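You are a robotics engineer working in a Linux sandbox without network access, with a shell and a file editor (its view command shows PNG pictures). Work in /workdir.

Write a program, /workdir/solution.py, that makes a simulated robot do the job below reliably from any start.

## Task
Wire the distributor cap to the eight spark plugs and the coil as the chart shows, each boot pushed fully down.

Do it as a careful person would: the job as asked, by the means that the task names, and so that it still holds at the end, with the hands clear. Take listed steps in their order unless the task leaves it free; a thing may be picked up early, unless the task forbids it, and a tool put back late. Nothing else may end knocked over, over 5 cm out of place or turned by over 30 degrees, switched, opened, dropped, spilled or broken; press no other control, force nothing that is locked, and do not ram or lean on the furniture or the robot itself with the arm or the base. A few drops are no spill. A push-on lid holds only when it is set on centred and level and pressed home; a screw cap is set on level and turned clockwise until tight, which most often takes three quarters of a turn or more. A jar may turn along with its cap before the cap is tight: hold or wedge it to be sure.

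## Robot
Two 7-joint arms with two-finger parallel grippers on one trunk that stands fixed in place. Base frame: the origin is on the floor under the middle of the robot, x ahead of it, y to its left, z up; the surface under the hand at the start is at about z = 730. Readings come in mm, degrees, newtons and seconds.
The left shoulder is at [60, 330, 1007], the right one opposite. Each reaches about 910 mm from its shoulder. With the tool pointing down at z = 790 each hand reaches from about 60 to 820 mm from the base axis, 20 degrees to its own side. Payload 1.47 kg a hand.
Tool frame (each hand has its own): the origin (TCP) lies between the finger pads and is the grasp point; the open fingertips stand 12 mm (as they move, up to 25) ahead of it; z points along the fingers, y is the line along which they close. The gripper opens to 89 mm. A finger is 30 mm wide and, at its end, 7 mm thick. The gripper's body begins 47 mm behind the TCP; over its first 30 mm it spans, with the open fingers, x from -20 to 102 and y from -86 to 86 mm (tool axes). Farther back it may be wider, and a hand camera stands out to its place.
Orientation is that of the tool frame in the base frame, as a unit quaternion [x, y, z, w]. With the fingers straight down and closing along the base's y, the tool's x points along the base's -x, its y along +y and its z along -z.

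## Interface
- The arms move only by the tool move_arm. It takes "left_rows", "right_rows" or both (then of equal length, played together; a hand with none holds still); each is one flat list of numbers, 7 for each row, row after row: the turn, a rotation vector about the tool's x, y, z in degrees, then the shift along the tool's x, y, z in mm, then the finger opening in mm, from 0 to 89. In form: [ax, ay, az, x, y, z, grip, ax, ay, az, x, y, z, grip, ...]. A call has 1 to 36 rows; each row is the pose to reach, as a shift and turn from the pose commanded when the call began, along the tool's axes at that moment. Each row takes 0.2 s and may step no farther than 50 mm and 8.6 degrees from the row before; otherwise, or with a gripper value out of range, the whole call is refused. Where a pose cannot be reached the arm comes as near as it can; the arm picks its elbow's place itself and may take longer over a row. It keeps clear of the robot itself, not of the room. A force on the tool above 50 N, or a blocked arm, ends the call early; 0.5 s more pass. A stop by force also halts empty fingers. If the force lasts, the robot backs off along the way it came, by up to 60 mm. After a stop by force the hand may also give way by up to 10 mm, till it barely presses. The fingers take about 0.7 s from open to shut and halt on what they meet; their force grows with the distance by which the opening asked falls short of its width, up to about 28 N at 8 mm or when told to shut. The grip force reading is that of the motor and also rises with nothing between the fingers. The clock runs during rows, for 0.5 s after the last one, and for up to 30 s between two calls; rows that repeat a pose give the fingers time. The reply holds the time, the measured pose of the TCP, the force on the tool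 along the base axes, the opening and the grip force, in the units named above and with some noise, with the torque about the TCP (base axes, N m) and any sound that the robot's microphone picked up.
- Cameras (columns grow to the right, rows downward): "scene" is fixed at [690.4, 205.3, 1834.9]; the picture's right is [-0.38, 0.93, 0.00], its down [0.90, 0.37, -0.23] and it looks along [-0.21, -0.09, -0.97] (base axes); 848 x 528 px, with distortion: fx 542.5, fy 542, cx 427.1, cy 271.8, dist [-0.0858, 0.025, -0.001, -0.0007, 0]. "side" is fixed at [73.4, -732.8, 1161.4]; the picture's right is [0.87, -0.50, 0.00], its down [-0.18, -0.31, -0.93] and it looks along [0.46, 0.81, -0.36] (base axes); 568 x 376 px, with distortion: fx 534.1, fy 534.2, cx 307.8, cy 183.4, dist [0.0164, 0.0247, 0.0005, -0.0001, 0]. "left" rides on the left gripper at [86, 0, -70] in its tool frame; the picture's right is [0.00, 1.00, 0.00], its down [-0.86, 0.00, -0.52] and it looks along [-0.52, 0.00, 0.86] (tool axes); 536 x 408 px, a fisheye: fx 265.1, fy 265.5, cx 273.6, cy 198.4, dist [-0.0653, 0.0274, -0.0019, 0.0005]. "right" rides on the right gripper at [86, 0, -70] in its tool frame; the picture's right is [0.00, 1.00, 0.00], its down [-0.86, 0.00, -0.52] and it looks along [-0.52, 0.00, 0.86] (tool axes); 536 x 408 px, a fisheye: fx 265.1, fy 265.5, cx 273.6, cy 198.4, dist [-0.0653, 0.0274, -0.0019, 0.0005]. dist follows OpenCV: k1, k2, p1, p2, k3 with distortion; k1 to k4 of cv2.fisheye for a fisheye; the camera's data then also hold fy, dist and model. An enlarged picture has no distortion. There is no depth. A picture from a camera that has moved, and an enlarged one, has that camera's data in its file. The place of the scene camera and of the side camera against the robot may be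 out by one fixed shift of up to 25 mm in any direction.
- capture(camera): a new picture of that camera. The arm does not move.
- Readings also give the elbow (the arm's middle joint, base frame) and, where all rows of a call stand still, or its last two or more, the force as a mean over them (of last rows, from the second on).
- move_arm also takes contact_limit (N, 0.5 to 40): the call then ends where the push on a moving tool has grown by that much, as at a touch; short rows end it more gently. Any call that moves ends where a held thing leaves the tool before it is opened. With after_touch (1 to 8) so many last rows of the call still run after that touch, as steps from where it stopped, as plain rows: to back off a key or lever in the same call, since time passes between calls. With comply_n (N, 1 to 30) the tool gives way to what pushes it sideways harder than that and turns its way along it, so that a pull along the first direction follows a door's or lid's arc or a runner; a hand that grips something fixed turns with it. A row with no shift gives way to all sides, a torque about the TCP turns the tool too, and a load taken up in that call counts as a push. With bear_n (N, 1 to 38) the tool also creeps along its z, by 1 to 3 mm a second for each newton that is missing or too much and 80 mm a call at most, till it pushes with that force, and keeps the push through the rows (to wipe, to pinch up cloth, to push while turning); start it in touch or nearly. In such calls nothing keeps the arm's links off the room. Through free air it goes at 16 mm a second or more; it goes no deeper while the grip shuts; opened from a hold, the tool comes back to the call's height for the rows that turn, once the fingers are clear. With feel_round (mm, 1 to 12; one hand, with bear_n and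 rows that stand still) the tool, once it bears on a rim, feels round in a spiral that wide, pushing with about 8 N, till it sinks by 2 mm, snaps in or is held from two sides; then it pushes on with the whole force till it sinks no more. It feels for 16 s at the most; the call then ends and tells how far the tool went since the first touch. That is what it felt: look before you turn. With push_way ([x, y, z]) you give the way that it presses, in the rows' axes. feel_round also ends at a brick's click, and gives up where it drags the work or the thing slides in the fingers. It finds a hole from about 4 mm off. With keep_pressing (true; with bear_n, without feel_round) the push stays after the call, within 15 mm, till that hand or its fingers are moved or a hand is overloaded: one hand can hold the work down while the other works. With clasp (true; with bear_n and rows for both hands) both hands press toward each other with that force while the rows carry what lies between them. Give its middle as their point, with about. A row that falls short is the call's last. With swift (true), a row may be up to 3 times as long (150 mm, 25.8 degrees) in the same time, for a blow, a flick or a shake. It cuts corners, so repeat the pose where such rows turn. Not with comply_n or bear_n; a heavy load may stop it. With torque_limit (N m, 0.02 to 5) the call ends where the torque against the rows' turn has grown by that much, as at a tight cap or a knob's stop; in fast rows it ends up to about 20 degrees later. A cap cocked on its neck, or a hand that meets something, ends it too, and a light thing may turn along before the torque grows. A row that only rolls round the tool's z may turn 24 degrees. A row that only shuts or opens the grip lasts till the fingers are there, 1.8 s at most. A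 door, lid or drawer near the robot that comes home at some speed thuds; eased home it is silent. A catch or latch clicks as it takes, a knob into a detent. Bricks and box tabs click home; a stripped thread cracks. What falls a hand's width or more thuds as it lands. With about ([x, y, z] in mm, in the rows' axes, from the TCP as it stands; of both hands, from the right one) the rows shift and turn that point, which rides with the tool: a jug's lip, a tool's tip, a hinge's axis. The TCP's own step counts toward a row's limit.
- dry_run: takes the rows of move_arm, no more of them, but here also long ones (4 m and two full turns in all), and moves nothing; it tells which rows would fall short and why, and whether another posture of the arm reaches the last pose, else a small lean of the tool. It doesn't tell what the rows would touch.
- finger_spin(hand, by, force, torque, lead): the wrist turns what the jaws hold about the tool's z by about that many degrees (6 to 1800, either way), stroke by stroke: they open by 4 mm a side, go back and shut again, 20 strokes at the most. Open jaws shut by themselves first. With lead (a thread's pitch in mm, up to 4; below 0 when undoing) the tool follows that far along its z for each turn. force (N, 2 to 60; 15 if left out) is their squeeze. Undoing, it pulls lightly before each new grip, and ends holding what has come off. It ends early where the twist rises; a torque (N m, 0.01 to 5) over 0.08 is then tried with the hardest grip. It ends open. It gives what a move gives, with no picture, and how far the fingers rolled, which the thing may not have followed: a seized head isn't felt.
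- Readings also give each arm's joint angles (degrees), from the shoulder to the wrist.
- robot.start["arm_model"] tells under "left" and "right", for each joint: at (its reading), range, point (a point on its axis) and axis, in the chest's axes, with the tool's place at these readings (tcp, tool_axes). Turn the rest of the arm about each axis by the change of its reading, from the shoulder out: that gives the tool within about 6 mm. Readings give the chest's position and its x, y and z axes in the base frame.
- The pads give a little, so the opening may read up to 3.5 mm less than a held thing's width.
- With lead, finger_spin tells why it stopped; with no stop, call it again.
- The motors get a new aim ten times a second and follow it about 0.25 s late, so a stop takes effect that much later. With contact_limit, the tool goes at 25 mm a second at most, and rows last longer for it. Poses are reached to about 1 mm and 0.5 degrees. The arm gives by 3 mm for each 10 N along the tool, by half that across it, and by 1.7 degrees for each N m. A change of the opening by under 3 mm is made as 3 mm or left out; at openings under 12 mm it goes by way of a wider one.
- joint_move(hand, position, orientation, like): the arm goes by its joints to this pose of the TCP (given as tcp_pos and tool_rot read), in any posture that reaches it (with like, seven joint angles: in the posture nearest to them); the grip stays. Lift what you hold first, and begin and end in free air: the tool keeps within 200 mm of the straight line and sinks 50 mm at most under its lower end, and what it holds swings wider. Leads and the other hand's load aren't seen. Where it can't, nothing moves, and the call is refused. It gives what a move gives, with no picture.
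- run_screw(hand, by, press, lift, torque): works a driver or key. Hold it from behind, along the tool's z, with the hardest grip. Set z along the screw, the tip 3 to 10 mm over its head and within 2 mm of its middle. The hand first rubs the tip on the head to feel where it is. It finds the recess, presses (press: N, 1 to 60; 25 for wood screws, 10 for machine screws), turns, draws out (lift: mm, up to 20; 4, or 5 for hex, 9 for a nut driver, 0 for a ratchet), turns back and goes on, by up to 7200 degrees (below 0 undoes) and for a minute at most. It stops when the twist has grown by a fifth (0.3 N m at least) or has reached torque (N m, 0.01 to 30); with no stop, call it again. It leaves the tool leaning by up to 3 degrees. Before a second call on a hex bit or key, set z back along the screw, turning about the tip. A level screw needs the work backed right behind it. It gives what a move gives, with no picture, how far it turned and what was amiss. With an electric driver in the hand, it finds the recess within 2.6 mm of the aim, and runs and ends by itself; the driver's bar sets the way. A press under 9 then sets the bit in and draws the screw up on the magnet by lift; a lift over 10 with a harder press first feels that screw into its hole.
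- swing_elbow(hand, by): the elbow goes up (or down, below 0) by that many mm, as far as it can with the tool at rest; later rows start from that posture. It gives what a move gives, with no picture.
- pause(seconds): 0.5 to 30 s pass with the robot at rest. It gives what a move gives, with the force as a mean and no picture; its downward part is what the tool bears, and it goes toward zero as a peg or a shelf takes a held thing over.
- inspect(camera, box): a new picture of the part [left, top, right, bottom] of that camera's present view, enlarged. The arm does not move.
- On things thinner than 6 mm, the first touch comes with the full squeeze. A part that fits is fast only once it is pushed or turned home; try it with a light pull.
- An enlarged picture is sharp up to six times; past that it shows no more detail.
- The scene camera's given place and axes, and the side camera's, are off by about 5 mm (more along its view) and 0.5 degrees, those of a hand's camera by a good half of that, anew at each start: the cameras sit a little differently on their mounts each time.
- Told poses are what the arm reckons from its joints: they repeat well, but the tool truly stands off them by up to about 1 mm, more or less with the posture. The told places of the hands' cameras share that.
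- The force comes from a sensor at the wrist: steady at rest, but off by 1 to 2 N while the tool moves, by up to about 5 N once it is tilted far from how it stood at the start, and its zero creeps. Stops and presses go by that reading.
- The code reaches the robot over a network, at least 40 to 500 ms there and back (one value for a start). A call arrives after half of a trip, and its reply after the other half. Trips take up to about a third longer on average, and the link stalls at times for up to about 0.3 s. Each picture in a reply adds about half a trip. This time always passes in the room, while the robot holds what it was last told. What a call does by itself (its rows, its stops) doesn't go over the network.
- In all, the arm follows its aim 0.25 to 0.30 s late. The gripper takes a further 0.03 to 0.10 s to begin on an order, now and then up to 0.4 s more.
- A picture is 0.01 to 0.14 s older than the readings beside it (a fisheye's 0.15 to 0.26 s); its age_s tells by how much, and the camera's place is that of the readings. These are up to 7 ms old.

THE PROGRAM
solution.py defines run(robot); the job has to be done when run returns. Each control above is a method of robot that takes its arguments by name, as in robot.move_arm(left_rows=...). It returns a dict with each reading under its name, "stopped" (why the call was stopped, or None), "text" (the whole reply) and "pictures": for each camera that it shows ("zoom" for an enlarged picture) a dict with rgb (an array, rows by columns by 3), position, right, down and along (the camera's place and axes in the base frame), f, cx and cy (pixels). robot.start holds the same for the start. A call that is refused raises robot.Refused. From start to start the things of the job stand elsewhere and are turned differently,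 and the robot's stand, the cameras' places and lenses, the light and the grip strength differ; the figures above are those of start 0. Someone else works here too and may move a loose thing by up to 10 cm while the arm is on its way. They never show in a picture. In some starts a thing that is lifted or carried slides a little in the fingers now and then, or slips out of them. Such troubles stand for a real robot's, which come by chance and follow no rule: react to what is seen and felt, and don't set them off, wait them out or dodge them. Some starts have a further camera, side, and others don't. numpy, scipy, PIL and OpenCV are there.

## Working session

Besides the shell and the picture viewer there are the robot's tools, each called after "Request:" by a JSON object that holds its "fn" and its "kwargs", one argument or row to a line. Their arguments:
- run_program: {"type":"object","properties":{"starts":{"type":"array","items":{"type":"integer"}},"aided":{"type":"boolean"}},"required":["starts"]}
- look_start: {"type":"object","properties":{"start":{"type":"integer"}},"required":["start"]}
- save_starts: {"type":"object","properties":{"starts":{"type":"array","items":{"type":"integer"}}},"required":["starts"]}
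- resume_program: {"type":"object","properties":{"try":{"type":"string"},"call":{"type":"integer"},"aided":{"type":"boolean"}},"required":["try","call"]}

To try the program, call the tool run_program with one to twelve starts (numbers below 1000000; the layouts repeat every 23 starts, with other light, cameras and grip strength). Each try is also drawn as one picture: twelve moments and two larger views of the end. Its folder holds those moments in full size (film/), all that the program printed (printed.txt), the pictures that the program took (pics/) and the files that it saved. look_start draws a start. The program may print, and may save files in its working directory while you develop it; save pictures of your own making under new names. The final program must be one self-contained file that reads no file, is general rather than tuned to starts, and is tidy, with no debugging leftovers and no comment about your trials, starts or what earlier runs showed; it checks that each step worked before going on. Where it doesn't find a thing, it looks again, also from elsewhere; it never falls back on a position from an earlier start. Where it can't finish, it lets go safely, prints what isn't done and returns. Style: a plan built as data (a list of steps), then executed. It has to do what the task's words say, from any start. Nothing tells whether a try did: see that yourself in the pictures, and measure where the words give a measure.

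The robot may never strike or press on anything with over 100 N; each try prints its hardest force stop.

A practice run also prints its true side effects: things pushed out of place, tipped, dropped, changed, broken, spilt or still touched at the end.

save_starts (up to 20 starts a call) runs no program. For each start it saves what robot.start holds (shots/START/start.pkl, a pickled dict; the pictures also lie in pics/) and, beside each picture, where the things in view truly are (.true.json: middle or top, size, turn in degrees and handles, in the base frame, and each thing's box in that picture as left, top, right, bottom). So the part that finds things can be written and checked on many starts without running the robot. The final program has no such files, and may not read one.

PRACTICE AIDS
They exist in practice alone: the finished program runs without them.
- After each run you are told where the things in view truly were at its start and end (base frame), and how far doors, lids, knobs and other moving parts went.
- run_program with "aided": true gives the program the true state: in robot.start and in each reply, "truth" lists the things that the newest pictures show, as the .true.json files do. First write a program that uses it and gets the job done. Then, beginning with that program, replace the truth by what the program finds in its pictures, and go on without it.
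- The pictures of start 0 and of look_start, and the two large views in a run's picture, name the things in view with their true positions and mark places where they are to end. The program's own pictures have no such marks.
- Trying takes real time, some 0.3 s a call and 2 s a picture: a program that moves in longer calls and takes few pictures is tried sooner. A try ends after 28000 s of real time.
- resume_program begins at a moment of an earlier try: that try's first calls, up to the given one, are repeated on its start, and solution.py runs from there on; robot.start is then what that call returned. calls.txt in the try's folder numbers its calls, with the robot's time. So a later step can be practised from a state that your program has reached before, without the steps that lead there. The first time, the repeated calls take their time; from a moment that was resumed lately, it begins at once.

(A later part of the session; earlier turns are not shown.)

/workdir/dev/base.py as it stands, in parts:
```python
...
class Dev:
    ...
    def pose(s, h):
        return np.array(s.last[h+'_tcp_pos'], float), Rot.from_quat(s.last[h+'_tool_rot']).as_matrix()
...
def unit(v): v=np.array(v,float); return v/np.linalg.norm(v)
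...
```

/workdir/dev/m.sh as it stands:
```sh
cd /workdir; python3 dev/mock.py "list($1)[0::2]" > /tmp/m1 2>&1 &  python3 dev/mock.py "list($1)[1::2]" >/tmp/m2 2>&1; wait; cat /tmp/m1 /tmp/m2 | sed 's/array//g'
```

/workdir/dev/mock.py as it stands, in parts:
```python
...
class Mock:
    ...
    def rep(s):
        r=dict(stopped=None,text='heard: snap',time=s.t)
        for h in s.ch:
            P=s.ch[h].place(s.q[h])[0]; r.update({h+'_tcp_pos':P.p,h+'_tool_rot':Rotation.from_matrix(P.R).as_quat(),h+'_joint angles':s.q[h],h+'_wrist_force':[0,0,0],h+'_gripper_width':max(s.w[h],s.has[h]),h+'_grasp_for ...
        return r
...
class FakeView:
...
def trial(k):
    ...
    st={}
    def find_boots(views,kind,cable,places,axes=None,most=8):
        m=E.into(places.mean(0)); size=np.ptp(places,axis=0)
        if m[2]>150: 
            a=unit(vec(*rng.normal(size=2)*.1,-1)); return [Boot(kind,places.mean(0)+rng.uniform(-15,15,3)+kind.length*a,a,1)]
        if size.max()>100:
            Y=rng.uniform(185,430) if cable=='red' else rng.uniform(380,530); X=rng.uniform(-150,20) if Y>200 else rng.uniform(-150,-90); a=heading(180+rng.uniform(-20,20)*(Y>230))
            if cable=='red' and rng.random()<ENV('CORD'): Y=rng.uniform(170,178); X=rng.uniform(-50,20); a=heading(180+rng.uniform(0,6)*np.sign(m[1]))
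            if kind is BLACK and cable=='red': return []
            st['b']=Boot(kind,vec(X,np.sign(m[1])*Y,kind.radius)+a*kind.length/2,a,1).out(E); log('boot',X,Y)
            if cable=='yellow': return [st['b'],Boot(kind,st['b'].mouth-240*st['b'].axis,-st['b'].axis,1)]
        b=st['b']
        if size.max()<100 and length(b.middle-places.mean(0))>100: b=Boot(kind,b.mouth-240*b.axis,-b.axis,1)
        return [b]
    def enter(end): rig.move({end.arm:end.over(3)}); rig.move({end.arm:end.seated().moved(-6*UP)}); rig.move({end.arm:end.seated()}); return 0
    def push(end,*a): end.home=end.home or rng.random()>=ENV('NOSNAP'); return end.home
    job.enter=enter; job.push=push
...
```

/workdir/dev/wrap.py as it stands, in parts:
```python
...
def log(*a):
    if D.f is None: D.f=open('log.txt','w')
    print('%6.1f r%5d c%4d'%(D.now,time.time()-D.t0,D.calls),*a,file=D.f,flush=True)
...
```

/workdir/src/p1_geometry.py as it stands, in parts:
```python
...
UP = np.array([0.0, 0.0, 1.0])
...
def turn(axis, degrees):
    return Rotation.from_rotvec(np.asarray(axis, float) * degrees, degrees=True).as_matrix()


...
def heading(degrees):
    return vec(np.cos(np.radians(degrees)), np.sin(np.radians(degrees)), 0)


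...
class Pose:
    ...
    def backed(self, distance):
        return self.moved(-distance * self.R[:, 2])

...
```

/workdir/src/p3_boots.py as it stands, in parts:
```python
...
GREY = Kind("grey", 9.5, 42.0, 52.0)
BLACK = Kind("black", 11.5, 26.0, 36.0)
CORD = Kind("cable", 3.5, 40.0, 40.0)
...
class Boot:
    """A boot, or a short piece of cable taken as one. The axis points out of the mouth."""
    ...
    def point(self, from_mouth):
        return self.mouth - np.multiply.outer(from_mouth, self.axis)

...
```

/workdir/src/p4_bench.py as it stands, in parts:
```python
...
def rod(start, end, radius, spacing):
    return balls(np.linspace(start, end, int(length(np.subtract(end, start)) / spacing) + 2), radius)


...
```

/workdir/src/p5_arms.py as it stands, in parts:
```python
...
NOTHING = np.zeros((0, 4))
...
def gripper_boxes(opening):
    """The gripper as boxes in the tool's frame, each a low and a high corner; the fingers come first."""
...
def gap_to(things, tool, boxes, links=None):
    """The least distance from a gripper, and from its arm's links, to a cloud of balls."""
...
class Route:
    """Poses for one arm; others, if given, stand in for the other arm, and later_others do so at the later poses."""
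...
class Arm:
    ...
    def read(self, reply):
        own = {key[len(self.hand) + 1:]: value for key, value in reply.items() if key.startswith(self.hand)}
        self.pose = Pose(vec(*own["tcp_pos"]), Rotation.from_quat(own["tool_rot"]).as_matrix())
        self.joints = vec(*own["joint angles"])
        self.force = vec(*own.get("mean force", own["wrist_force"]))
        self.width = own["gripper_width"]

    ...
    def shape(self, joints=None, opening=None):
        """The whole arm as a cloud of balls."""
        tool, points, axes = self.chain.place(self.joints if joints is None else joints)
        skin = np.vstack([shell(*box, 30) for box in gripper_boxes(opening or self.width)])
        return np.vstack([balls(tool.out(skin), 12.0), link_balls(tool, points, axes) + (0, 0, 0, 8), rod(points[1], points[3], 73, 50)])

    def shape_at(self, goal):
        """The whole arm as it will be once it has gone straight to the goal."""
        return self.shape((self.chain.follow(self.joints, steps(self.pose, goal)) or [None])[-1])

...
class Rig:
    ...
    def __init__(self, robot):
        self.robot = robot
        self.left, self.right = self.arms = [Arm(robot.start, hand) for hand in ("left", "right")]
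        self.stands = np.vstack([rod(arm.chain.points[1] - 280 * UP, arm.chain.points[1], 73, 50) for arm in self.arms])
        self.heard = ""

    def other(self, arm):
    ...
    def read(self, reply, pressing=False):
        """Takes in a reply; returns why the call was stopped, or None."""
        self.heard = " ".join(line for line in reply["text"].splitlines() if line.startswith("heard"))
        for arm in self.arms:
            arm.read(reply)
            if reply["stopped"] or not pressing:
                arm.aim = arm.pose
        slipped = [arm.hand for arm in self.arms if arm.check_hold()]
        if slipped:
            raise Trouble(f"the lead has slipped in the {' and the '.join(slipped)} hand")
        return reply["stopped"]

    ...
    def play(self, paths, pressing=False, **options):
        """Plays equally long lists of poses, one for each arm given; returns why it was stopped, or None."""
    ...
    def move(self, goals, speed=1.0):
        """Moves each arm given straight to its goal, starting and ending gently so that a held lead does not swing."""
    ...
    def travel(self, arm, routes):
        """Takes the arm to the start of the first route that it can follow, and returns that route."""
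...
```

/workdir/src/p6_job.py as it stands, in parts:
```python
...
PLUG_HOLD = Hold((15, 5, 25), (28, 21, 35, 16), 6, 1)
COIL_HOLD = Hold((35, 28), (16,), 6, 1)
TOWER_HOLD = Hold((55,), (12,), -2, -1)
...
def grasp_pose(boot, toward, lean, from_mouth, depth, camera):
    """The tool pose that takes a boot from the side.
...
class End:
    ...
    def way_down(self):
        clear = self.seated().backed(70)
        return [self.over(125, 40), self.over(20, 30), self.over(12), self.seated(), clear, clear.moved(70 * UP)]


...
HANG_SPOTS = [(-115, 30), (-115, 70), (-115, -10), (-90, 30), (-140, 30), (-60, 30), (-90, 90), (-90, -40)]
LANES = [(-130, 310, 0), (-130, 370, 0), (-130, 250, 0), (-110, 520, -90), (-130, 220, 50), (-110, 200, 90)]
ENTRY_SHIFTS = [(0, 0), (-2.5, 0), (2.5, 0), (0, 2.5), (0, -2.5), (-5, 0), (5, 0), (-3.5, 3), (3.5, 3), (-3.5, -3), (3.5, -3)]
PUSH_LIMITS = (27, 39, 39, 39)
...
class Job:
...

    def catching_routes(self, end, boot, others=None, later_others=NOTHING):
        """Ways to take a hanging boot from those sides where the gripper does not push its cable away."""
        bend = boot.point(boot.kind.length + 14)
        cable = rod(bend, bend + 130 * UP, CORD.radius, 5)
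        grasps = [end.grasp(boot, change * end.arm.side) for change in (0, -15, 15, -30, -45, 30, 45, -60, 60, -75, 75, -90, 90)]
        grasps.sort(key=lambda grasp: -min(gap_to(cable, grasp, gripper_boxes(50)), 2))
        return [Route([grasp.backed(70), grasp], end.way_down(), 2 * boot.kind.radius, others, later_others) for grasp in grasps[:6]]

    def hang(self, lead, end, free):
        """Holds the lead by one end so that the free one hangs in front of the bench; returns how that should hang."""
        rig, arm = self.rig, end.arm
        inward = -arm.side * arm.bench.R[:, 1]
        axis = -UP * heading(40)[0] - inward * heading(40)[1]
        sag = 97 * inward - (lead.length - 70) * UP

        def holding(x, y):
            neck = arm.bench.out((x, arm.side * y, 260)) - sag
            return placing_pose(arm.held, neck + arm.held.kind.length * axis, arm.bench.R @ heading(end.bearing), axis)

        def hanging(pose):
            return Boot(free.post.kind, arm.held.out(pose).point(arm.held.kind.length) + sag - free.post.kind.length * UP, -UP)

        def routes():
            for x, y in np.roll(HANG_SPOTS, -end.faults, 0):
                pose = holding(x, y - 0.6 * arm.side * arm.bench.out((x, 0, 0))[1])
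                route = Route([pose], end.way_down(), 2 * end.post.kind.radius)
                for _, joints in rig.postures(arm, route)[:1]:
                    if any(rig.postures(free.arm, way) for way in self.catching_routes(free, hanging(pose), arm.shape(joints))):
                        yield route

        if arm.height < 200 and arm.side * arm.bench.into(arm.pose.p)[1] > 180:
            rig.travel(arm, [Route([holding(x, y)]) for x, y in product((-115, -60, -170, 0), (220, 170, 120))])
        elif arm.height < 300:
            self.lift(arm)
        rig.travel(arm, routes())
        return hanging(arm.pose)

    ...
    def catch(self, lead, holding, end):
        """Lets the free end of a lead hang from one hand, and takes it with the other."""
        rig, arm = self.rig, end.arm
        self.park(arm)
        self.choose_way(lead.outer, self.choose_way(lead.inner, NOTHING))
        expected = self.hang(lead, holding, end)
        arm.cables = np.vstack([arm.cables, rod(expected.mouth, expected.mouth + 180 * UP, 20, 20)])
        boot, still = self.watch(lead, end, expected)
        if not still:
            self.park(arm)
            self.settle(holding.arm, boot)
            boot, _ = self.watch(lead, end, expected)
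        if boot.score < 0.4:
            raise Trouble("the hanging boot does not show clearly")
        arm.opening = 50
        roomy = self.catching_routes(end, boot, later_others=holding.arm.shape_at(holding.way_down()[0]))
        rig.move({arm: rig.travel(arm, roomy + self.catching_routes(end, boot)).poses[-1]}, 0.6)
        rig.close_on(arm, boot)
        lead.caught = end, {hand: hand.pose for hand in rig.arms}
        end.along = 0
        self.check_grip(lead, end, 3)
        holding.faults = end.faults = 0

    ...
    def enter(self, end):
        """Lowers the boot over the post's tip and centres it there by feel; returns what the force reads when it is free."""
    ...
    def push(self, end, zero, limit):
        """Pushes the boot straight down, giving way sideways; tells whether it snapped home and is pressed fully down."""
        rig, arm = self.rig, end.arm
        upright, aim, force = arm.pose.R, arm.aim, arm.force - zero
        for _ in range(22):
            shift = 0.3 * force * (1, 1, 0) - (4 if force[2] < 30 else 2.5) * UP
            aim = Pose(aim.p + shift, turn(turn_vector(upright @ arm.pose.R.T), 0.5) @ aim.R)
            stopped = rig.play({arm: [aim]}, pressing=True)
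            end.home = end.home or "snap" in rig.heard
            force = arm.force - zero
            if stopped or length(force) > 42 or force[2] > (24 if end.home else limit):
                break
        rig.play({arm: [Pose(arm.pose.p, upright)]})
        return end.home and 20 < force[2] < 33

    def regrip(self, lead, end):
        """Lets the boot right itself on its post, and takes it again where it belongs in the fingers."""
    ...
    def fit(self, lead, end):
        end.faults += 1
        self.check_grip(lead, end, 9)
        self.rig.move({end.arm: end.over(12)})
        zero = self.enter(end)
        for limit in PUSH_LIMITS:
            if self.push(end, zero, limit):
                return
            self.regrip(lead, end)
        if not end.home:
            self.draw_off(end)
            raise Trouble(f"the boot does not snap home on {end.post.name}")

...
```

```bash
cd /workdir && cat src/p3_boots.py
```

```text
# ---------------------------------------------------------------- finding boots in pictures


@dataclass(frozen=True)
class Kind:
    """A rubber boot: a barrel from the mouth on, then a cone to the neck, where the cable leaves."""
    colour: str
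    radius: float
    barrel: float
    length: float

    def rings(self):
        """Points on its outline, with the mouth at the origin and opening along z."""
        profile = [(0, self.radius), (self.barrel, self.radius), (self.length, 5.5)]
        return np.array([r * heading(a) - s * UP for s, r in profile for a in range(0, 360, 10)])


GREY = Kind("grey", 9.5, 42.0, 52.0)
BLACK = Kind("black", 11.5, 26.0, 36.0)
CORD = Kind("cable", 3.5, 40.0, 40.0)


@dataclass
class Boot:
    """A boot, or a short piece of cable taken as one. The axis points out of the mouth."""
    kind: Kind
    mouth: np.ndarray
    axis: np.ndarray
    score: float = 0.0

    def point(self, from_mouth):
        return self.mouth - np.multiply.outer(from_mouth, self.axis)

    @property
    def middle(self):
        return self.point(self.kind.length / 2)

    def frame(self):
        across = unit(np.cross(self.axis, np.eye(3)[np.argmin(abs(self.axis))]))
        return Pose(self.mouth, np.column_stack([across, np.cross(self.axis, across), self.axis]))

    def moved(self, shift):
        return Boot(self.kind, self.mouth + shift, self.axis, self.score)

    def into(self, pose):
        return Boot(self.kind, pose.into(self.mouth), self.axis @ pose.R, self.score)

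    def out(self, pose):
        return Boot(self.kind, pose.out(self.mouth), pose.R @ self.axis, self.score)


def colour_layers(view):
    """For each colour, how well each pixel fits it, from 0 to 1."""
    r, g, b = view.logs()
    magenta, blue, light = r + b - 2 * g, b - r, g - np.log(136)
    rubber = above(magenta, -0.11, 0.06) * above(-magenta, -0.38, 0.08)
    layers = {
        "grey": rubber * above(blue, 0.02, 0.05) * above(-blue, -0.25, 0.05) * above(light, -0.7, 0.12) * above(-light, -0.4, 0.1),
        "black": rubber * above(blue, -0.05, 0.08) * above(-blue, -0.36, 0.08) * above(-light, 0.55, 0.12),
        "red": above(r - g, 0.35, 0.1) * above(magenta, 0.3, 0.1),
        "yellow": above(g - b, 0.45, 0.1) * above(r - g, -0.02, 0.05) * above(g - r, -0.3, 0.05),
    }
    return {colour: layer + view.hidden * (0.3 - layer) for colour, layer in layers.items()}


def directions(count):
    """Directions spread evenly over the sphere."""
    z = 1 - (2 * np.arange(count) + 1) / count
    around = np.arange(count) * np.pi * (3 - 5 ** 0.5)
    return np.column_stack([np.sqrt(1 - z * z) * np.cos(around), np.sqrt(1 - z * z) * np.sin(around), z])


def boot_scores(views, kind, cable, mouths, axes):
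    """How much each guess looks like a boot with its cable; 1 at best."""
    r, size = kind.radius, kind.length
    inner = grid(np.linspace(0.08, 0.8, 5) * size, vec(-0.7, 0, 0.7) * r).reshape(-1, 2)
    outer = grid(np.linspace(0.1, 0.8, 4) * size, vec(-r - 2.5, r + 2.5)).reshape(-1, 2)
    stub = grid(size + vec(3, 7, 12), vec(0)).reshape(-1, 2)
    total = 0
    for view in views:
        sight = unit(mouths - view.pose.p)
        across = unit(np.cross(axes, sight))
        ahead = square_to(axes, sight) * (2.5 + r * abs(np.sum(axes * sight, -1, keepdims=True)))

        def mean(colour, places, origins=mouths):
            points = origins[:, None] - places[:, :1] * axes[:, None] + places[:, 1:] * across[:, None]
            return view.at(view.layers[colour], points, 0.3).mean(1)

        front = mean(kind.colour, grid(vec(0), vec(-0.4, 0, 0.4) * r).reshape(-1, 2), mouths + ahead)
        total = total + mean(kind.colour, inner) - 0.4 * mean(kind.colour, outer) - 0.2 * front + 0.5 * (mean(cable, stub) - 1)
    return total / len(views)


def boots_among(views, kind, cable, places, axes, most=8):
    """The most boot-like things whose necks lie at or near the given places."""
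    middle = places.mean(0)
    near = []
    for view in views:
        blur = 3.5 * view.scale(middle)
        rubber, wire = (cv2.GaussianBlur(view.layers[colour], (0, 0), blur) for colour in (kind.colour, cable))
        near.append(view.at(np.minimum(np.minimum(rubber, wire) / 0.25, 1), places, 0.4))
    near = np.mean(near, 0)
    necks = places[np.argsort(-near)[:np.sum(near > 0.45)]]
    if not len(necks):
        return []
    necks = necks[np.sort(np.unique(necks // 6, axis=0, return_index=True)[1])[:700]]
    necks, axes = np.repeat(necks, len(axes), 0), np.tile(axes, (len(necks), 1))
    probes = [(cable, -8), (kind.colour, 0.4 * kind.length), (kind.colour, 0.85 * kind.length)]
    rough = sum(view.at(view.layers[colour], necks + s * axes, 0.3) for view in views for colour, s in probes)
    keep = np.argsort(-rough)[:12000]
    mouths, axes = necks[keep] + kind.length * axes[keep], axes[keep]
    scores = boot_scores(views, kind, cable, mouths, axes)
    middles = mouths - kind.length / 2 * axes
    boots = []
    for _ in range(most):
        best = np.argmax(scores)
        if scores[best] < 0.1:
            break
        boot = climb(views, cable, Boot(kind, mouths[best], axes[best]))
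        scores[(length(middles - middles[best]) < 15) | (length(middles - boot.middle) < 15)] = -1
        boots.append(boot)
    return boots


def find_boots(views, kind, cable, regions, axes=directions(300)):
    """The boots whose necks lie in these regions, best first."""
    boots = [boot for places in regions if len(places) for boot in boots_among(views, kind, cable, places, axes)]
    found = []
    for boot in sorted(boots, key=lambda b: -b.score):
        if boot.score > 0.35 and not any(same_in_a_view(views, boot, other) for other in found):
            found.append(boot)
    return found


def same_in_a_view(views, one, other):
    """Whether both claim the same patch of some picture."""
    return any(length(v.pixels(one.middle) - v.pixels(other.middle)) < 9 * v.scale(one.middle)
               and length(v.pixels(one.mouth) - v.pixels(other.mouth)) < 15 * v.scale(one.middle) for v in views)


def climb(views, cable, boot):
    """The best-looking boot near a guess."""
    random = np.random.default_rng(0)
    middle, axis, half = boot.middle, boot.axis, boot.kind.length / 2
    for spread in (3, 2.2, 1.5, 1, 0.7):
        noise = random.normal(size=(2, 200, 3)) * spread
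        noise[:, 0] = 0
        middles, axes = middle + noise[0], unit(axis + noise[1] / half)
        scores = boot_scores(views, boot.kind, cable, middles + half * axes, axes)
        best = np.argmax(scores)
        middle, axis = middles[best], axes[best]
    return Boot(boot.kind, middle + half * axis, axis, float(scores[best]))


def outline(view, boot):
    """Points of the boot that lie on its outline in a view, and the outline's outward normals in pixels."""
    points = boot.frame().out(boot.kind.rings())
    pixels = view.pixels(points)
    hull = cv2.convexHull(pixels.astype(np.float32), returnPoints=False).ravel()
    hull = np.append(hull, hull[0])
    steps = np.diff(pixels[hull], axis=0)
    run = np.append(0, np.cumsum(length(steps)))
    marks = (np.arange(70) + 0.5) / 70 * run[-1]
    normals = unit(steps[np.searchsorted(run, marks) - 1] @ [[0, -1], [1, 0]])
    on_outline = np.column_stack([np.interp(marks, run, points[hull, i]) for i in range(3)])
    outward = np.sum(normals * (view.pixels(on_outline) - pixels.mean(0)), 1, keepdims=True)
    return on_outline, normals * np.sign(outward)


def edges_seen(view, boot, reach):
    """Where the boot's outline shows: its points, their normals, the pixels of the edge, and weights."""
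    points, normals = outline(view, boot)
    scale = view.scale(boot.middle)
    offsets = np.arange(-reach - 1.5, reach + 1.51, 0.125)
    pixels = view.pixels(points)
    rubber = np.where(view.hidden > 0, np.nan, view.layers[boot.kind.colour]).astype(np.float32)
    profiles = sample(rubber, pixels[:, None] + normals[:, None] * offsets[:, None] * scale, np.nan)
    ramp = np.sin(np.linspace(0, 2 * np.pi, 25))
    falls = np.nan_to_num(np.lib.stride_tricks.sliding_window_view(profiles, 25, axis=1) @ ramp / ramp[:12].sum())
    offsets = offsets[12:-12]
    best = np.argmax(falls * (1 - 0.3 * (offsets / reach) ** 2), 1)
    found = pixels + normals * offsets[best, None] * scale
    strength = falls[np.arange(len(best)), best]
    clear = (strength > 0.3) & (abs(offsets[best]) < reach - 0.1)
    return points, normals / scale, found, np.where(clear, strength, 0)


def fit_boot(views, guess, loose=(4.0, 12.0), reaches=(4, 3, 2, 1.5)):
    """Fits the outline to the edges. loose is how far (mm, degrees) the guess may be out.

    The score of the result is the share of the outline that lies on an edge.
    """
    frame = Pose(guess.middle, guess.frame().R)
    half = guess.kind.length / 2

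    def placed(x):
        return Pose(frame.p + x[:3], frame.R @ turn((x[3], x[4], 0), 1))

    x = np.zeros(5)
    for reach in reaches:
        pose = placed(x)
        boot = Boot(guess.kind, pose.out(half * UP), pose.R[:, 2])
        edges = [(view, *edges_seen(view, boot, reach)) for view in views]

        def misses(x):
            now = placed(x)
            return np.concatenate([np.sum((view.pixels(now.out(pose.into(points))) - found) * normals, 1) * weights
                                   for view, points, normals, found, weights in edges])

        x = least_squares(lambda x: np.concatenate([misses(x) / 0.5, x[:3] / loose[0], x[3:] / loose[1]]),
                          x, loss="cauchy", max_nfev=15).x
    weights = np.concatenate([edge[-1] for edge in edges])
    pose = placed(x)
    return Boot(guess.kind, pose.out(half * UP), pose.R[:, 2], float(np.mean(abs(misses(x)) < 0.8 * weights)))


def at_height(views, boot, height):
    """The boot moved along the line of sight, where pictures tell least, until its middle is at that height."""
    sight = sum(unit(boot.middle - view.pose.p) for view in views)
    return boot.moved(sight * (height - boot.middle[2]) / sight[2])


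def neck_shift(view, boot, cable):
    """How far toward its mouth a boot lies from where it is thought to be, going by where its cable begins.

    It is zero where the picture does not tell that from no shift at all.
    """
    neck = boot.point(boot.kind.length)
    sight = unit(view.pose.p - neck)
    facing, slant = square_to(sight, boot.axis), length(np.cross(sight, boot.axis))
    shifts = np.arange(-26, 26.1, 0.5)
    strip = neck + CORD.radius * facing + shifts[:, None, None] * boot.axis + vec(-1, 0, 1)[:, None] * np.cross(boot.axis, facing)
    wire = view.at(view.layers[cable], strip, 0.3).mean(1)
    falls = np.lib.stride_tricks.sliding_window_view(wire, 25) @ np.sign(np.arange(12, -13, -1)) / 12
    best = np.argmax(falls * (1 - 0.3 * (shifts[12:-12] / 20) ** 2))
    shift = shifts[12 + best]
    return float(shift) if slant > 0.5 and falls[best] > 0.6 and abs(shift) * slant > 2.4 else 0.0


def trace(views, boot, cable, table):
    """Points 10 mm apart on the cable that leaves a boot, from its neck on and as far as it shows."""
    layers = [cv2.GaussianBlur(view.layers[cable], (0, 0), 1.5 * view.scale(boot.middle)) for view in views]
    ways, way, points = directions(3000), -boot.axis, [boot.point(boot.kind.length)]
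    for _ in range(26):
        near = ways[ways @ way > 0.85]
        probes = points[-1] + near[:, None] * vec(7, 14, 21)[:, None]
        seen = np.min([view.at(layer, probes) for view, layer in zip(views, layers)], 0)
        fit = (seen * above(probes[..., 2], table + 1, 1.5)).mean(1)
        best = np.argmax(fit + near @ way)
        if fit[best] < 0.4:
            break
        way = near[best]
        points.append(points[-1] + 10 * way)
    return np.array(points)
```

```bash
cd /workdir && python3 - <<'E'
import re
p='src/p5_arms.py'; s=open(p).read()
s=s.replace('''        self.heard = ""
''','''        self.snapped = False
''')
s=s.replace('''        self.heard = " ".join(line for line in reply["text"].splitlines() if line.startswith("heard"))
''','''        heard = " ".join(line for line in reply["text"].splitlines() if line.startswith("heard"))
        if "snap" in heard or "pop" in heard:
            self.snapped = heard.rfind("snap") > heard.rfind("pop")
''')
s=s.replace('''"""Takes in a reply; returns why the call was stopped, or None."""''','''"""Takes in a reply; returns why the call was stopped, or None. A boot snaps as it goes home and pops as it comes off."""''')
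open(p,'w').write(s)
p='src/p6_job.py'; s=open(p).read()
s=s.replace('''            end.home = end.home or "snap" in rig.heard
''','')
s=s.replace('force[2] > (24 if end.home else limit)','force[2] > (24 if rig.snapped else limit)')
s=s.replace('return end.home and 20 < force[2] < 33','return snapped and 20 < force[2] < 33')
s=s.replace('''                break
        rig.play({arm: [Pose(arm.pose.p, upright)]})
        return snapped and 20 < force[2] < 33''','''                break
        fully_down = rig.snapped and 20 < force[2] < 33
        rig.play({arm: [Pose(arm.pose.p, upright)]})
        return fully_down and rig.snapped''')
s=s.replace('''        zero = self.enter(end)
        for limit in PUSH_LIMITS:
            if self.push(end, zero, limit):
                return
            self.regrip(lead, end)
''','''        self.rig.snapped = False
        zero = self.enter(end)
        try:
            for limit in PUSH_LIMITS:
                if self.push(end, zero, limit):
                    return
                self.regrip(lead, end)
        finally:
            end.home = self.rig.snapped
''')
open(p,'w').write(s)
p='dev/mock.py'; s=open(p).read()
s=s.replace('''def find_boots(views,kind,cable,places,axes=None,most=8):
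''','''def find_boots(views,kind,cable,places,axes=None,most=8):
        places=np.vstack(places)
''')
s=s.replace("text='heard: snap'","text=''")
s=s.replace("def push(end,*a): end.home=end.home or rng.random()>=ENV('NOSNAP'); return end.home","def push(end,*a): rig.snapped=rig.snapped or rng.random()>=ENV('NOSNAP'); return rig.snapped")
open(p,'w').write(s)
E
sed -n '/def push/,/def fit_inner/p' src/p6_job.py; time bash dev/m.sh "range(12)"
```

```text
    def push(self, end, zero, limit):
        """Pushes the boot straight down, giving way sideways; tells whether it snapped home and is pressed fully down."""
        rig, arm = self.rig, end.arm
        upright, aim, force = arm.pose.R, arm.aim, arm.force - zero
        for _ in range(22):
            shift = 0.3 * force * (1, 1, 0) - (4 if force[2] < 30 else 2.5) * UP
            aim = Pose(aim.p + shift, turn(turn_vector(upright @ arm.pose.R.T), 0.5) @ aim.R)
            stopped = rig.play({arm: [aim]}, pressing=True)
            force = arm.force - zero
            if stopped or length(force) > 42 or force[2] > (24 if rig.snapped else limit):
                break
        fully_down = rig.snapped and 20 < force[2] < 33
        rig.play({arm: [Pose(arm.pose.p, upright)]})
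        return fully_down and rig.snapped

    def regrip(self, lead, end):
        """Lets the boot right itself on its post, and takes it again where it belongs in the fingers."""
        rig, arm = self.rig, end.arm
        self.check_grip(lead, end, np.inf)
        boot = arm.held.out(arm.pose).moved(max(0, end.post.seat - end.post.top - end.height) * UP)
        too_low = end.hold.places[0] - (boot.mouth - arm.pose.out(fingertip(18) * UP)) @ boot.axis
        rig.release(arm, 2 * boot.kind.radius + 5)
        rig.move({arm: arm.pose.moved(max(0, too_low) * UP)})
        rig.close_on(arm, boot)

    def draw_off(self, end):
        """Pulls the held boot up off its post. If the fingers slide off it instead, it counts as fast."""
        end.home, end.left = True, False
        self.rig.move({end.arm: end.arm.pose.moved(55 * UP)}, 0.2)
        end.home = False

    def fit(self, lead, end):
        end.faults += 1
        self.check_grip(lead, end, 9)
        self.rig.move({end.arm: end.over(12)})
        self.rig.snapped = False
        zero = self.enter(end)
        try:
            for limit in PUSH_LIMITS:
                if self.push(end, zero, limit):
                    return
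                self.regrip(lead, end)
        finally:
            end.home = self.rig.snapped
        if not end.home:
            self.draw_off(end)
            raise Trouble(f"the boot does not snap home on {end.post.name}")

    def fit_inner(self, lead):
0 [ 415. -110.] -16 done 9 t 706 calls 359 jm 31 [] pics 132 minmargin 6 mingap 21  cpu 36    
2 [415. 170.] -16 done 9 t 717 calls 359 jm 36 ['ha3'] pics 132 minmargin 2 mingap 10 ['fit_inner', 'carry', ['red', 'plug 7', 'tower 7']] cpu 41    
4 [ 415. -110.] 16 done 9 t 713 calls 359 jm 35 ['ha2'] pics 132 minmargin 4 mingap 3 ['fit_inner', 'carry', ['red', 'plug 6', 'tower 6']] cpu 36    
6 [415. 170.] 16 done 9 t 705 calls 359 jm 31 [] pics 132 minmargin 9 mingap 37  cpu 34    
8 [461. 166.] -6 done 9 t 736 calls 366 jm 40 ['ha3'] pics 137 minmargin 8 mingap 19 ['watch', 'views_of', ['yellow', 'coil', 'centre']] cpu 39    {"['tower 3'] catch: right arm finds no free way": 1}
10 [549. -52.] 11 done 9 t 717 calls 366 jm 33 [] pics 137 minmargin 5 mingap 33  cpu 42    {"['centre'] catch: left arm finds no free way": 1}
1 [ 555. -110.] -16 done 9 t 754 calls 373 jm 42 ['ha4'] pics 137 minmargin 5 mingap 30  cpu 51    {"['tower 5'] catch: right arm finds no free way": 1}
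3 [555. 170.] -16 done 9 t 779 calls 379 jm 47 [] pics 137 minmargin 2 mingap -10 ['wire', 'leave', ['red', 'plug 1', 'tower 1']] cpu 56    {"['tower 8'] catch: left arm finds no free way": 1}
5 [ 555. -110.] 16 done 9 t 759 calls 374 jm 44 ['ha3', 'ha1'] pics 134 minmargin 3 mingap 10 ['wire', 'leave', ['red', 'plug 2', 'tower 2']] cpu 47    {"['centre'] pick: right arm finds no free way": 1}
7 [555. 170.] 16 done 9 t 778 calls 384 jm 44 [] pics 144 minmargin 5 mingap 19 ['watch', 'views_of', ['yellow', 'coil', 'centre']] cpu 53    {"['centre'] pick: right arm finds no free way": 1, "['tower 5'] catch: right arm finds no free way": 1, "['tower 2'] catch: left arm finds no free way": 1}
9 [537. -30.] 3 done 9 t 766 calls 380 jm 46 ['ha1'] pics 147 minmargin 10 mingap 20 ['watch', 'views_of', ['yellow', 'coil', 'centre']] cpu 58    {"['tower 8'] catch: left arm finds no free way": 2, "['tower 1'] catch: right arm finds no free way": 1}
11 [433.  30.] 3 done 9 t 744 calls 366 jm 34 ['ha2'] pics 137 minmargin 3 mingap 34  cpu 43    {"['tower 2'] catch: left arm finds no free way": 1}
real	5m7.838s
user	8m50.934s
sys	0m0.624s
```

```bash
cd /workdir && cat > /tmp/c.py <<'E'
exec(open('/workdir/dev/lib.py').read())
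for hold,kind in((TOWER_HOLD,BLACK),(COIL_HOLD,BLACK),(PLUG_HOLD,GREY)):
  for tilt in(-30,-20,-10,0,5,10,15,20,30):
    boot=Boot(kind,np.zeros(3),turn((0,1,0),tilt)@-UP)
    bend=boot.point(kind.length+14); cable=rod(bend,bend+130*UP,3.5,5)
    out=[]
    for ch in(0,30,60,90):
        g=grasp_pose(boot,heading(ch),hold.leans[0],hold.places[0],hold.depth,hold.camera); out.append(round(gap_to(cable,g,gripper_boxes(50))))
    print(kind.colour,hold.leans[0],tilt,out)
E
python3 /tmp/c.py; (X=1 N=7 python3 dev/mock.py "[9]" 2>&1 | cut -c1-330 | head -30 ) & X=1 N=3 python3 dev/mock.py "[10,8]" 2>&1 | cut -c1-330 | head -30; wait
```

```text
black 55 -30 [23, 23, 22, 19]
black 55 -20 [23, 23, 23, 17]
black 55 -10 [23, 23, 22, 14]
black 55 0 [14, 14, 14, 14]
black 55 5 [7, 8, 11, 14]
black 55 10 [0, 2, 7, 14]
black 55 15 [-6, -4, 3, 15]
black 55 20 [-13, -6, 5, 17]
black 55 30 [-9, -4, 9, 19]
black 35 -30 [23, 23, 23, 22]
black 35 -20 [23, 23, 23, 16]
black 35 -10 [23, 20, 14, 4]
black 35 0 [4, 4, 4, 4]
black 35 5 [-3, -3, 0, 4]
black 35 10 [-10, -8, -4, 4]
black 35 15 [-17, -9, 0, 8]
black 35 20 [-16, -6, 6, 16]
black 35 30 [-11, 5, 18, 22]
grey 15 -30 [29, 29, 29, 29]
grey 15 -20 [29, 29, 29, 29]
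grey 15 -10 [29, 29, 29, 29]
grey 15 0 [29, 29, 29, 29]
grey 15 5 [29, 29, 29, 29]
grey 15 10 [29, 29, 29, 29]
grey 15 15 [27, 29, 29, 29]
grey 15 20 [18, 23, 29, 29]
grey 15 30 [-1, 11, 29, 29]
   EXPLAIN left from [ 376.  -51. 1069.] [  43.  -17.   13.  128.  -26.   43. -125.] to [(array([ 415., -114., 1045.]), array([ 0.14,  0.45, -0.88]), array([-0.56, -0.7 , -0.45]))] 2 6 other [ 454. -173. 1098.] ['wire', 'catch']
       [ 52.  41.  18.  48. -32. 113. -65.] [ 31.  12.  21. 110. -47.  51. -90.] margin 28 ease -49.5 gap -48.5 alone 6.9 swing -48
       [ 41.  47.  48.  46. -51. 120. -59.] [ -4.  23.  64. 108. -63.  63. -82.] margin 25 ease -49.5 gap -48.5 alone 6.9 swing -43
       [ 57.  40.   9.  48. -27. 112. -68.] [ 41.  12.  11. 110. -45.  50. -91.] margin 28 ease -49.5 gap -48.5 alone 6.9 swing -45
       [ 46.  44.  34.  47. -42. 117. -62.] [ 12.  15.  43. 109. -53.  55. -86.] margin 27 ease -49.5 gap -48.5 alone 6.9 swing -43
10 [549. -52.] 11 done 3 t 278 calls 136 jm 13 [] pics 59 minmargin 5 mingap 36  cpu 29    {"['centre'] catch: left arm finds no free way": 1}
   EXPLAIN right from [ 295.   86. 1089.] [  41.  -21.   25.  127.  -20.   48. -125.] to [(array([ 321.,  149., 1063.]), array([ 0.26, -0.44, -0.86]), array([-0.78,  0.43, -0.45]))] 2 6 other [ 351.  225. 1190.] ['wire', 'catch']
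       [ 58.  36.  27.  55. -37. 115. -73.] [ 51.  42.  24.  64. -51.  84. -75.] margin 30 ease -41.6 gap -58.6 alone 5.1 swing -34
       [ 45.  45.  59.  53. -56. 124. -66.] [ 37.  51.  55.  63. -73.  96. -70.] margin 21 ease -41.6 gap -59.0 alone 5.1 swing -34
       [ 63.  35.  18.  55. -32. 113. -75.] [ 56.  41.  15.  65. -45.  81. -77.] margin 32 ease -41.6 gap -58.6 alone 5.1 swing -33
       [ 50.  40.  45.  54. -47. 119. -69.] [ 42.  47.  41.  63. -63.  90. -72.] margin 26 ease -41.6 gap -58.6 alone 5.1 swing -34
8 [461. 166.] -6 done 3 t 287 calls 136 jm 16 ['ha3'] pics 59 minmargin 21 mingap 19 ['watch', 'views_of', ['yellow', 'coil', 'centre']] cpu 27    {"['tower 3'] catch: right arm finds no free way": 1}
   EXPLAIN left from [ 358.  -19. 1076.] [  41.  -26.   12.  136.  -17.   40. -140.] to [(array([ 383.,  -90., 1049.]), array([ 0.24,  0.49, -0.84]), array([-0.82, -0.36, -0.45]))] 2 6 other [ 430. -168. 1190.] ['wire', 'catch']
       [ 49.  29.  23.  69. -35. 107. -83.] [  26.   -5.   20.  131.  -42.   37. -101.] margin 38 ease -28.2 gap -27.2 alone 5.2 swing -19
       [ 32.  36.  53.  68. -49. 115. -76.] [ -20.  -12.   64.  132.  -28.   32. -110.] margin 30 ease -28.2 gap -27.2 alone 5.2 swing -19
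       [ 56.  27.  13.  69. -31. 105. -85.] [  38.   -5.    8.  131.  -43.   38. -100.] margin 40 ease -28.2 gap -27.2 alone 5.2 swing -18
       [ 38.  33.  43.  68. -44. 112. -78.] [  -3.   -8.   48.  131.  -37.   35. -104.] margin 33 ease -28.2 gap -27.2 alone 5.2 swing -18
   EXPLAIN left from [ 368.  -49. 1067.] [  38.  -20.   16.  132.  -19.   38. -137.] to [(array([ 388., -110., 1043.]), array([ 0.3 ,  0.38, -0.87]), array([-0.79, -0.42, -0.45]))] 2 6 other [ 431. -208. 1189.] ['wire', 'catch']
       [ 48.  26.  24.  75. -34.  98. -78.] [  26.   -5.   20.  131.  -42.   37. -101.] margin 47 ease -9.8 gap -8.8 alone 5.2 swing -2
       [ 29.  33.  54.  73. -49. 106. -71.] [ -20.  -12.   64.  132.  -28.   32. -110.] margin 39 ease -9.8 gap -8.8 alone 5.2 swing -2
       [ 55.  24.  14.  75. -31.  96. -80.] [  38.   -5.    8.  131.  -43.   38. -100.] margin 48 ease -9.8 gap -8.8 alone 5.2 swing -2
       [ 35.  30.  44.  74. -43. 102. -74.] [  -4.   -8.   48.  131.  -36.   35. -104.] margin 43 ease -9.8 gap -8.8 alone 5.2 swing -2
9 [537. -30.] 3 done 7 t 592 calls 295 jm 33 [] pics 116 minmargin 10 mingap 20 ['watch', 'views_of', ['yellow', 'coil', 'centre']] cpu 62    {"['tower 8'] catch: left arm finds no free way": 2}
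```

```bash
cd /workdir && cat > /tmp/c.py <<'E'
exec(open('/workdir/dev/lib.py').read())
import re,glob
num=lambda s:np.array([float(x) for x in s.split()])
rows=[]
for d in sorted(glob.glob('/workdir/runs/01[35]_*')):
    L=open(d+'/log.txt').read().splitlines(); w=None
    for i,l in enumerate(L):
        if '> wire' in l: lead=l.split('> wire')[1]
        m=re.search(r'< watch (\w+) mid \[(.*?)\] ax \[(.*?)\]',l)
        if m: w=(m[1],num(m[2]),unit(num(m[3]))); T=[]
        if w and 'TRUTH held' in l:
            m=re.search(r'held (\w+) mid \[(.*?)\] true \[(.*?)\]',l); T.append((m[1],num(m[3])-num(m[2])))
        if w and ('neck_shift' in l or 'TROUBLE' in l):
            hand=L[i-1].split()[-1]; e=[t for h,t in T if h==hand]
            if w[0]=='black':
                boot=Boot(BLACK,np.zeros(3),w[2]); bend=boot.point(50); cable=rod(bend,bend+130*UP,3.5,5); h=TOWER_HOLD
                g=gap_to(cable,grasp_pose(boot,heading(0),55,12,-2,-1),gripper_boxes(50))
                rows.append((g,d[-11:],lead,w[2],e[0].round(1) if e else l[-30:]))
            w=None
rows.sort(key=lambda r:r[0]); print(len(rows))
for r in rows[:25]: print('%.0f'%r[0],*r[1:])
print(np.percentile([r[3][0] for r in rows],[0,5,50,95,100]),np.percentile([abs(r[3][1]) for r in rows],[0,5,50,95,100]))
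E
python3 /tmp/c.py
```

```text
112
-25 /015_start2  red plug 1 tower 1 [-0.63  0.02 -0.77] [-4.9 -0.9  7.7]
-24 /015_start2  red plug 1 tower 1 [-0.63  0.04 -0.78] [-8.6  0.9  3. ]
-23 /015_start2  red plug 1 tower 1 [-0.62  0.07 -0.78] e right fingers closed to 0 mm
-21 /015_start2  red plug 1 tower 1 [-0.61  0.11 -0.79] e right fingers closed to 0 mm
-20 /015_start2  red plug 1 tower 1 [-0.6   0.04 -0.8 ] e right fingers closed to 0 mm
-12 015_start14  red plug 2 tower 2 [-0.47 -0.08 -0.88] [-2.3  0.7  2.1]
1 015_start19  yellow coil centre [-0.16  0.06 -0.99]  r 1079 c 353   neck_shift 0.0
11 015_start21  red plug 1 tower 1 [-0.04  0.02 -1.  ] [ 2.   0.2 -0.9]
12 015_start19  red plug 6 tower 6 [-0.03 -0.03 -1.  ] [-1.   0.6 -0.6]
13 015_start21  red plug 7 tower 7 [-0.02  0.02 -1.  ] [ 1.7  0.2 -0.6]
13 /015_start2  red plug 3 tower 3 [-0.02  0.01 -1.  ] [-0.6  1.2 -1.1]
14 015_start17  yellow coil centre [-0.01  0.19 -0.98]  r  835 c 233   neck_shift 0.0
14 015_start22  yellow coil centre [-0.01  0.01 -1.  ]  r 1094 c 355   neck_shift 0.0
14 015_start14  red plug 6 tower 6 [ 0.   -0.01 -1.  ]  r  226 c  63   neck_shift 0.0
14 015_start22  red plug 3 tower 3 [-0.    0.01 -1.  ]  r  484 c 144   neck_shift 0.0
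14 015_start14  red plug 1 tower 1 [-0.    0.09 -1.  ] [1.  0.  0.5]
15 /015_start1  red plug 4 tower 4 [ 0.01 -0.02 -1.  ]  r 1476 c 408   neck_shift 0.0
15 015_start16  red plug 1 tower 1 [ 0.01  0.02 -1.  ] [ 1.1 -0.1 -1.1]
15 015_start21  red plug 4 tower 4 [ 0.01 -0.02 -1.  ] [ 0.7  0.2 -2.2]
15 /015_start1  red plug 7 tower 7 [ 0.01  0.04 -1.  ] [ 0.8 -0.6  0.4]
16 /015_start2  red plug 7 tower 7 [ 0.02  0.01 -1.  ] [-1.1  1.1  0.2]
16 015_start21  red plug 2 tower 2 [ 0.02 -0.02 -1.  ] [ 1.8 -0.3 -0.3]
16 015_start16  red plug 3 tower 3 [ 0.02  0.03 -1.  ]  r  563 c 166   neck_shift 0.0
16 015_start21  red plug 6 tower 6 [ 0.02 -0.03 -1.  ]  r  185 c  63   neck_shift 0.0
16 015_start21  red plug 8 tower 8 [ 0.02 -0.03 -1.  ]  r 1759 c 543   neck_shift 0.0
[-0.63 -0.3   0.05  0.08  0.56] [0.   0.01 0.04 0.1  0.22]
```

```bash
cd /workdir && python3 - <<'E'
p='src/p6_job.py'; s=open(p).read()
a=s.index('    def catching_routes'); b=s.index('    def hang(')
s=s[:a]+'''    def catching_routes(self, end, boot, others=None, later_others=NOTHING):
        """Ways to take a hanging boot; those where the gripper would push its cable away come last."""
        bend = boot.point(boot.kind.length + 14)
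        cable = rod(bend, bend + 130 * UP, CORD.radius, 5)
        routes = []
        for changes, later in product(CATCHING_TURNS, (later_others, NOTHING)):
            for grasp in (end.grasp(boot, change * end.arm.side) for change in changes):
                routes.append(Route([grasp.backed(70), grasp], end.way_down(), 2 * boot.kind.radius, others, later))
        return sorted(routes, key=lambda route: -min(gap_to(cable, route.poses[-1], gripper_boxes(50)), 0))

'''+s[b:]
s=s.replace("self.catching_routes(free, hanging(pose), arm.shape(joints))):","self.catching_routes(free, hanging(pose), arm.shape(joints))[:6]):")
s=s.replace('''        roomy = self.catching_routes(end, boot, later_others=holding.arm.shape_at(holding.way_down()[0]))
        rig.move({arm: rig.travel(arm, roomy + self.catching_routes(end, boot)).poses[-1]}, 0.6)
''','''        routes = self.catching_routes(end, boot, later_others=holding.arm.shape_at(holding.way_down()[0]))
        rig.move({arm: rig.travel(arm, routes).poses[-1]}, 0.6)
''')
s=s.replace("LANES = [","CATCHING_TURNS = [(0, -15, 15, -30, -45, 30), (45, -60, 60, -75, 75, -90, 90)]\nLANES = [")
open(p,'w').write(s)
E
time bash dev/m.sh "[8,9,10,11,1,3]"
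```

```text
8 [461. 166.] -6 done 9 t 727 calls 359 jm 39 ['ha3', 'ha1'] pics 132 minmargin 2 mingap 25  cpu 40    
10 [549. -52.] 11 done 9 t 703 calls 359 jm 31 [] pics 132 minmargin 3 mingap 32  cpu 36    
1 [ 555. -110.] -16 done 9 t 737 calls 366 jm 40 [] pics 132 minmargin 5 mingap 30  cpu 48    
9 [537. -30.] 3 done 9 t 710 calls 359 jm 37 ['ha1'] pics 132 minmargin 15 mingap 20 ['watch', 'views_of', ['yellow', 'coil', 'centre']] cpu 40    
11 [433.  30.] 3 done 9 t 725 calls 359 jm 32 ['ha2'] pics 132 minmargin 8 mingap 34  cpu 36    
3 [555. 170.] -16 done 9 t 749 calls 369 jm 42 [] pics 132 minmargin 2 mingap 13 ['fit_inner', 'carry', ['red', 'plug 1', 'tower 1']] cpu 53    
real	2m9.483s
user	4m11.635s
sys	0m0.371s
```

```bash
cd /workdir && grep -n -B2 "thud" runs/01[0-5]_*/log.txt | sed 's/q\[[^]]*\]//g; s/runs.//; s/.log.txt//' | cut -c1-230; ls -d runs/01[2-4]_* | tr '\n' ' '
```

```text
013_start14-1379-1202.0 r 3239 c 740 TROUBLE in hang the left arm finds no free way
013_start14-1380-1202.0 r 3239 c 740 TROUBLE in catch the left arm finds no free way
013_start14:1381:1206.0 r 3247 c 741   move_arm l p[ 321  321 1194]  F[-1 -1  0] w39.7 n1  heard: thud, thud
013_start14:1382:1207.4 r 3250 c 742   move_arm l p[ 319  363 1251]  F[-1 -1  0] w39.7 n3  heard: thud, thud
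--
013_start16-305- 241.4 r  488 c 157 TROUBLE in hang the left arm finds no free way
013_start16-306- 241.4 r  488 c 157 TROUBLE in catch the left arm finds no free way
013_start16:307: 245.4 r  493 c 158   move_arm l p[ 454  369 1188]  F[1 0 2] w39.6 n1  heard: thud, thud
--
013_start2-302- 283.8 r  538 c 152 TROUBLE in hang the left arm finds no free way
013_start2-303- 283.8 r  538 c 152 TROUBLE in catch the left arm finds no free way
013_start2:304: 288.4 r  545 c 153   move_arm l p[ 314  345 1188]  F[ 0 -1  0] w39.7 n1  heard: thud, thud
--
013_start2-501- 465.5 r  918 c 262    way plug 5 0 [18, 20, 21, 22, 21, 18, 12, 8]
013_start2-502- 465.5 r  918 c 262 > hang plug 5 tower 5
013_start2:503: 472.5 r  941 c 263   move_arm l p[ 313  351 1184]  F[ 0 -1  0] w13.3 n20  heard: thud
--
013_start2-554- 490.5 r  994 c 268 TROUBLE in hang the left arm finds no free way
013_start2-555- 490.5 r  994 c 268 TROUBLE in catch the left arm finds no free way
013_start2:556: 494.9 r 1002 c 269   move_arm l p[ 313  351 1184]  F[ 0 -1  0] w40.3 n1  heard: thud, thud
--
013_start2-829- 715.1 r 1546 c 396 TROUBLE in hang the left arm finds no free way
013_start2-830- 715.1 r 1546 c 396 TROUBLE in catch the left arm finds no free way
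013_start2:831: 719.7 r 1555 c 397   move_arm l p[ 316  343 1187]  F[ 0 -1  0] w40.3 n1  heard: thud, thud
--
013_start2-1116- 925.4 r 2120 c 514 TROUBLE in hang the left arm finds no free way
013_start2-1117- 925.4 r 2120 c 514 TROUBLE in catch the left arm finds no free way
013_start2:1118: 929.6 r 2128 c 515   move_arm l p[ 316  347 1184]  F[ 1 -1  0] w40.0 n1  heard: thud
runs/012_start0 runs/012_start1 runs/012_start19 runs/012_start3 runs/012_start4 runs/012_start5 runs/012_start6 runs/012_start7 runs/013_start0 runs/013_start1 runs/013_start11 runs/013_start12 runs/013_start13 runs/013_start14 runs/013_start15 runs/013_start16 runs/013_start2 runs/013_start3 runs/013_start8 runs/013_start9 runs/014_start1 runs/014_start14 runs/014_start15 runs/014_start16 runs/014_start17 runs/014_start18 runs/014_start19 runs/014_start2 runs/014_start20 runs/014_start21 runs/014_start22 runs/014_start5 
```

```bash
cd /workdir && grep -n "left the\|leaves the\|slip\|slid" runs/0*/log.txt runs/0*/printed.txt 2>/dev/null | sed 's/q\[[^]]*\]//g; s/runs.//; s/.log.txt//' | cut -c1-230 | head -20; echo; grep -n "neck_shift" runs/015*/log.txt | grep -v "shift -\?0.0" | cut -c1-100; ls runs/015_start1 | grep -v "^v[0-9]\|^f[0-9i]\|^ck"; tail -3 runs/015_start1/printed.txt
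```

```text
013_start13:957: 712.8 r 1814 c 537   move_arm l p[ 631  227 1016]  F[ 0 -1  0] w13.1 r p[447  64 985]  F[0 0 1] w0.0 n10 stopped in row 8 (right hand): the held thing left the tool; the commanded pose is now the
013_start13:958: 712.8 r 1814 c 537 TROUBLE in fit_inner the boot has slipped out of the right hand
013_start14:111: 139.4 r  232 c  70 TROUBLE in fit_inner the boot has slipped out of the left hand
013_start15:1437:1290.5 r 3259 c 775   move_arm l p[397 -16 880]  F[-1  0  0] w0.0 r p[ 429 -164  878]  F[-1  0 -1] w12.7 n4 stopped in row 4 (left hand): the held thing left the tool; the commanded pose is now the 
013_start15:1438:1290.5 r 3259 c 775 TROUBLE in fit_inner the boot has slipped out of the left hand
013_start13/printed.txt:1:tower 7 to plug 7: the boot has slipped out of the right hand
013_start14/printed.txt:1:tower 6 to plug 6: the boot has slipped out of the left hand
013_start15/printed.txt:9:tower 2 to plug 2: the boot has slipped out of the left hand

runs/015_start1/log.txt:315: 298.9 r  694 c 168   neck_shift -4.0
runs/015_start1/log.txt:798: 714.6 r 1492 c 411   neck_shift 3.0
runs/015_start1/log.txt:1515:1322.3 r 2710 c 770   neck_shift -4.0
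runs/015_start15/log.txt:161: 167.9 r  330 c  88   neck_shift -5.5
runs/015_start15/log.txt:1191:1037.1 r 1658 c 592   neck_shift -4.5
runs/015_start16/log.txt:140: 140.2 r  274 c  78   neck_shift 2.5
runs/015_start2/log.txt:1423:1355.9 r 2763 c 715   neck_shift 5.0
runs/015_start20/log.txt:1230:1033.8 r 2063 c 631   neck_shift -6.0
runs/015_start20/log.txt:1250:1046.6 r 2099 c 644   neck_shift -5.5
runs/015_start20/log.txt:1270:1059.6 r 2134 c 657   neck_shift -6.0
runs/015_start5/log.txt:1455:1277.9 r 2654 c 744   neck_shift -4.0
calls.txt
log.txt
printed.txt
solution.py
z_end.jpg
All nine leads are fitted.
```

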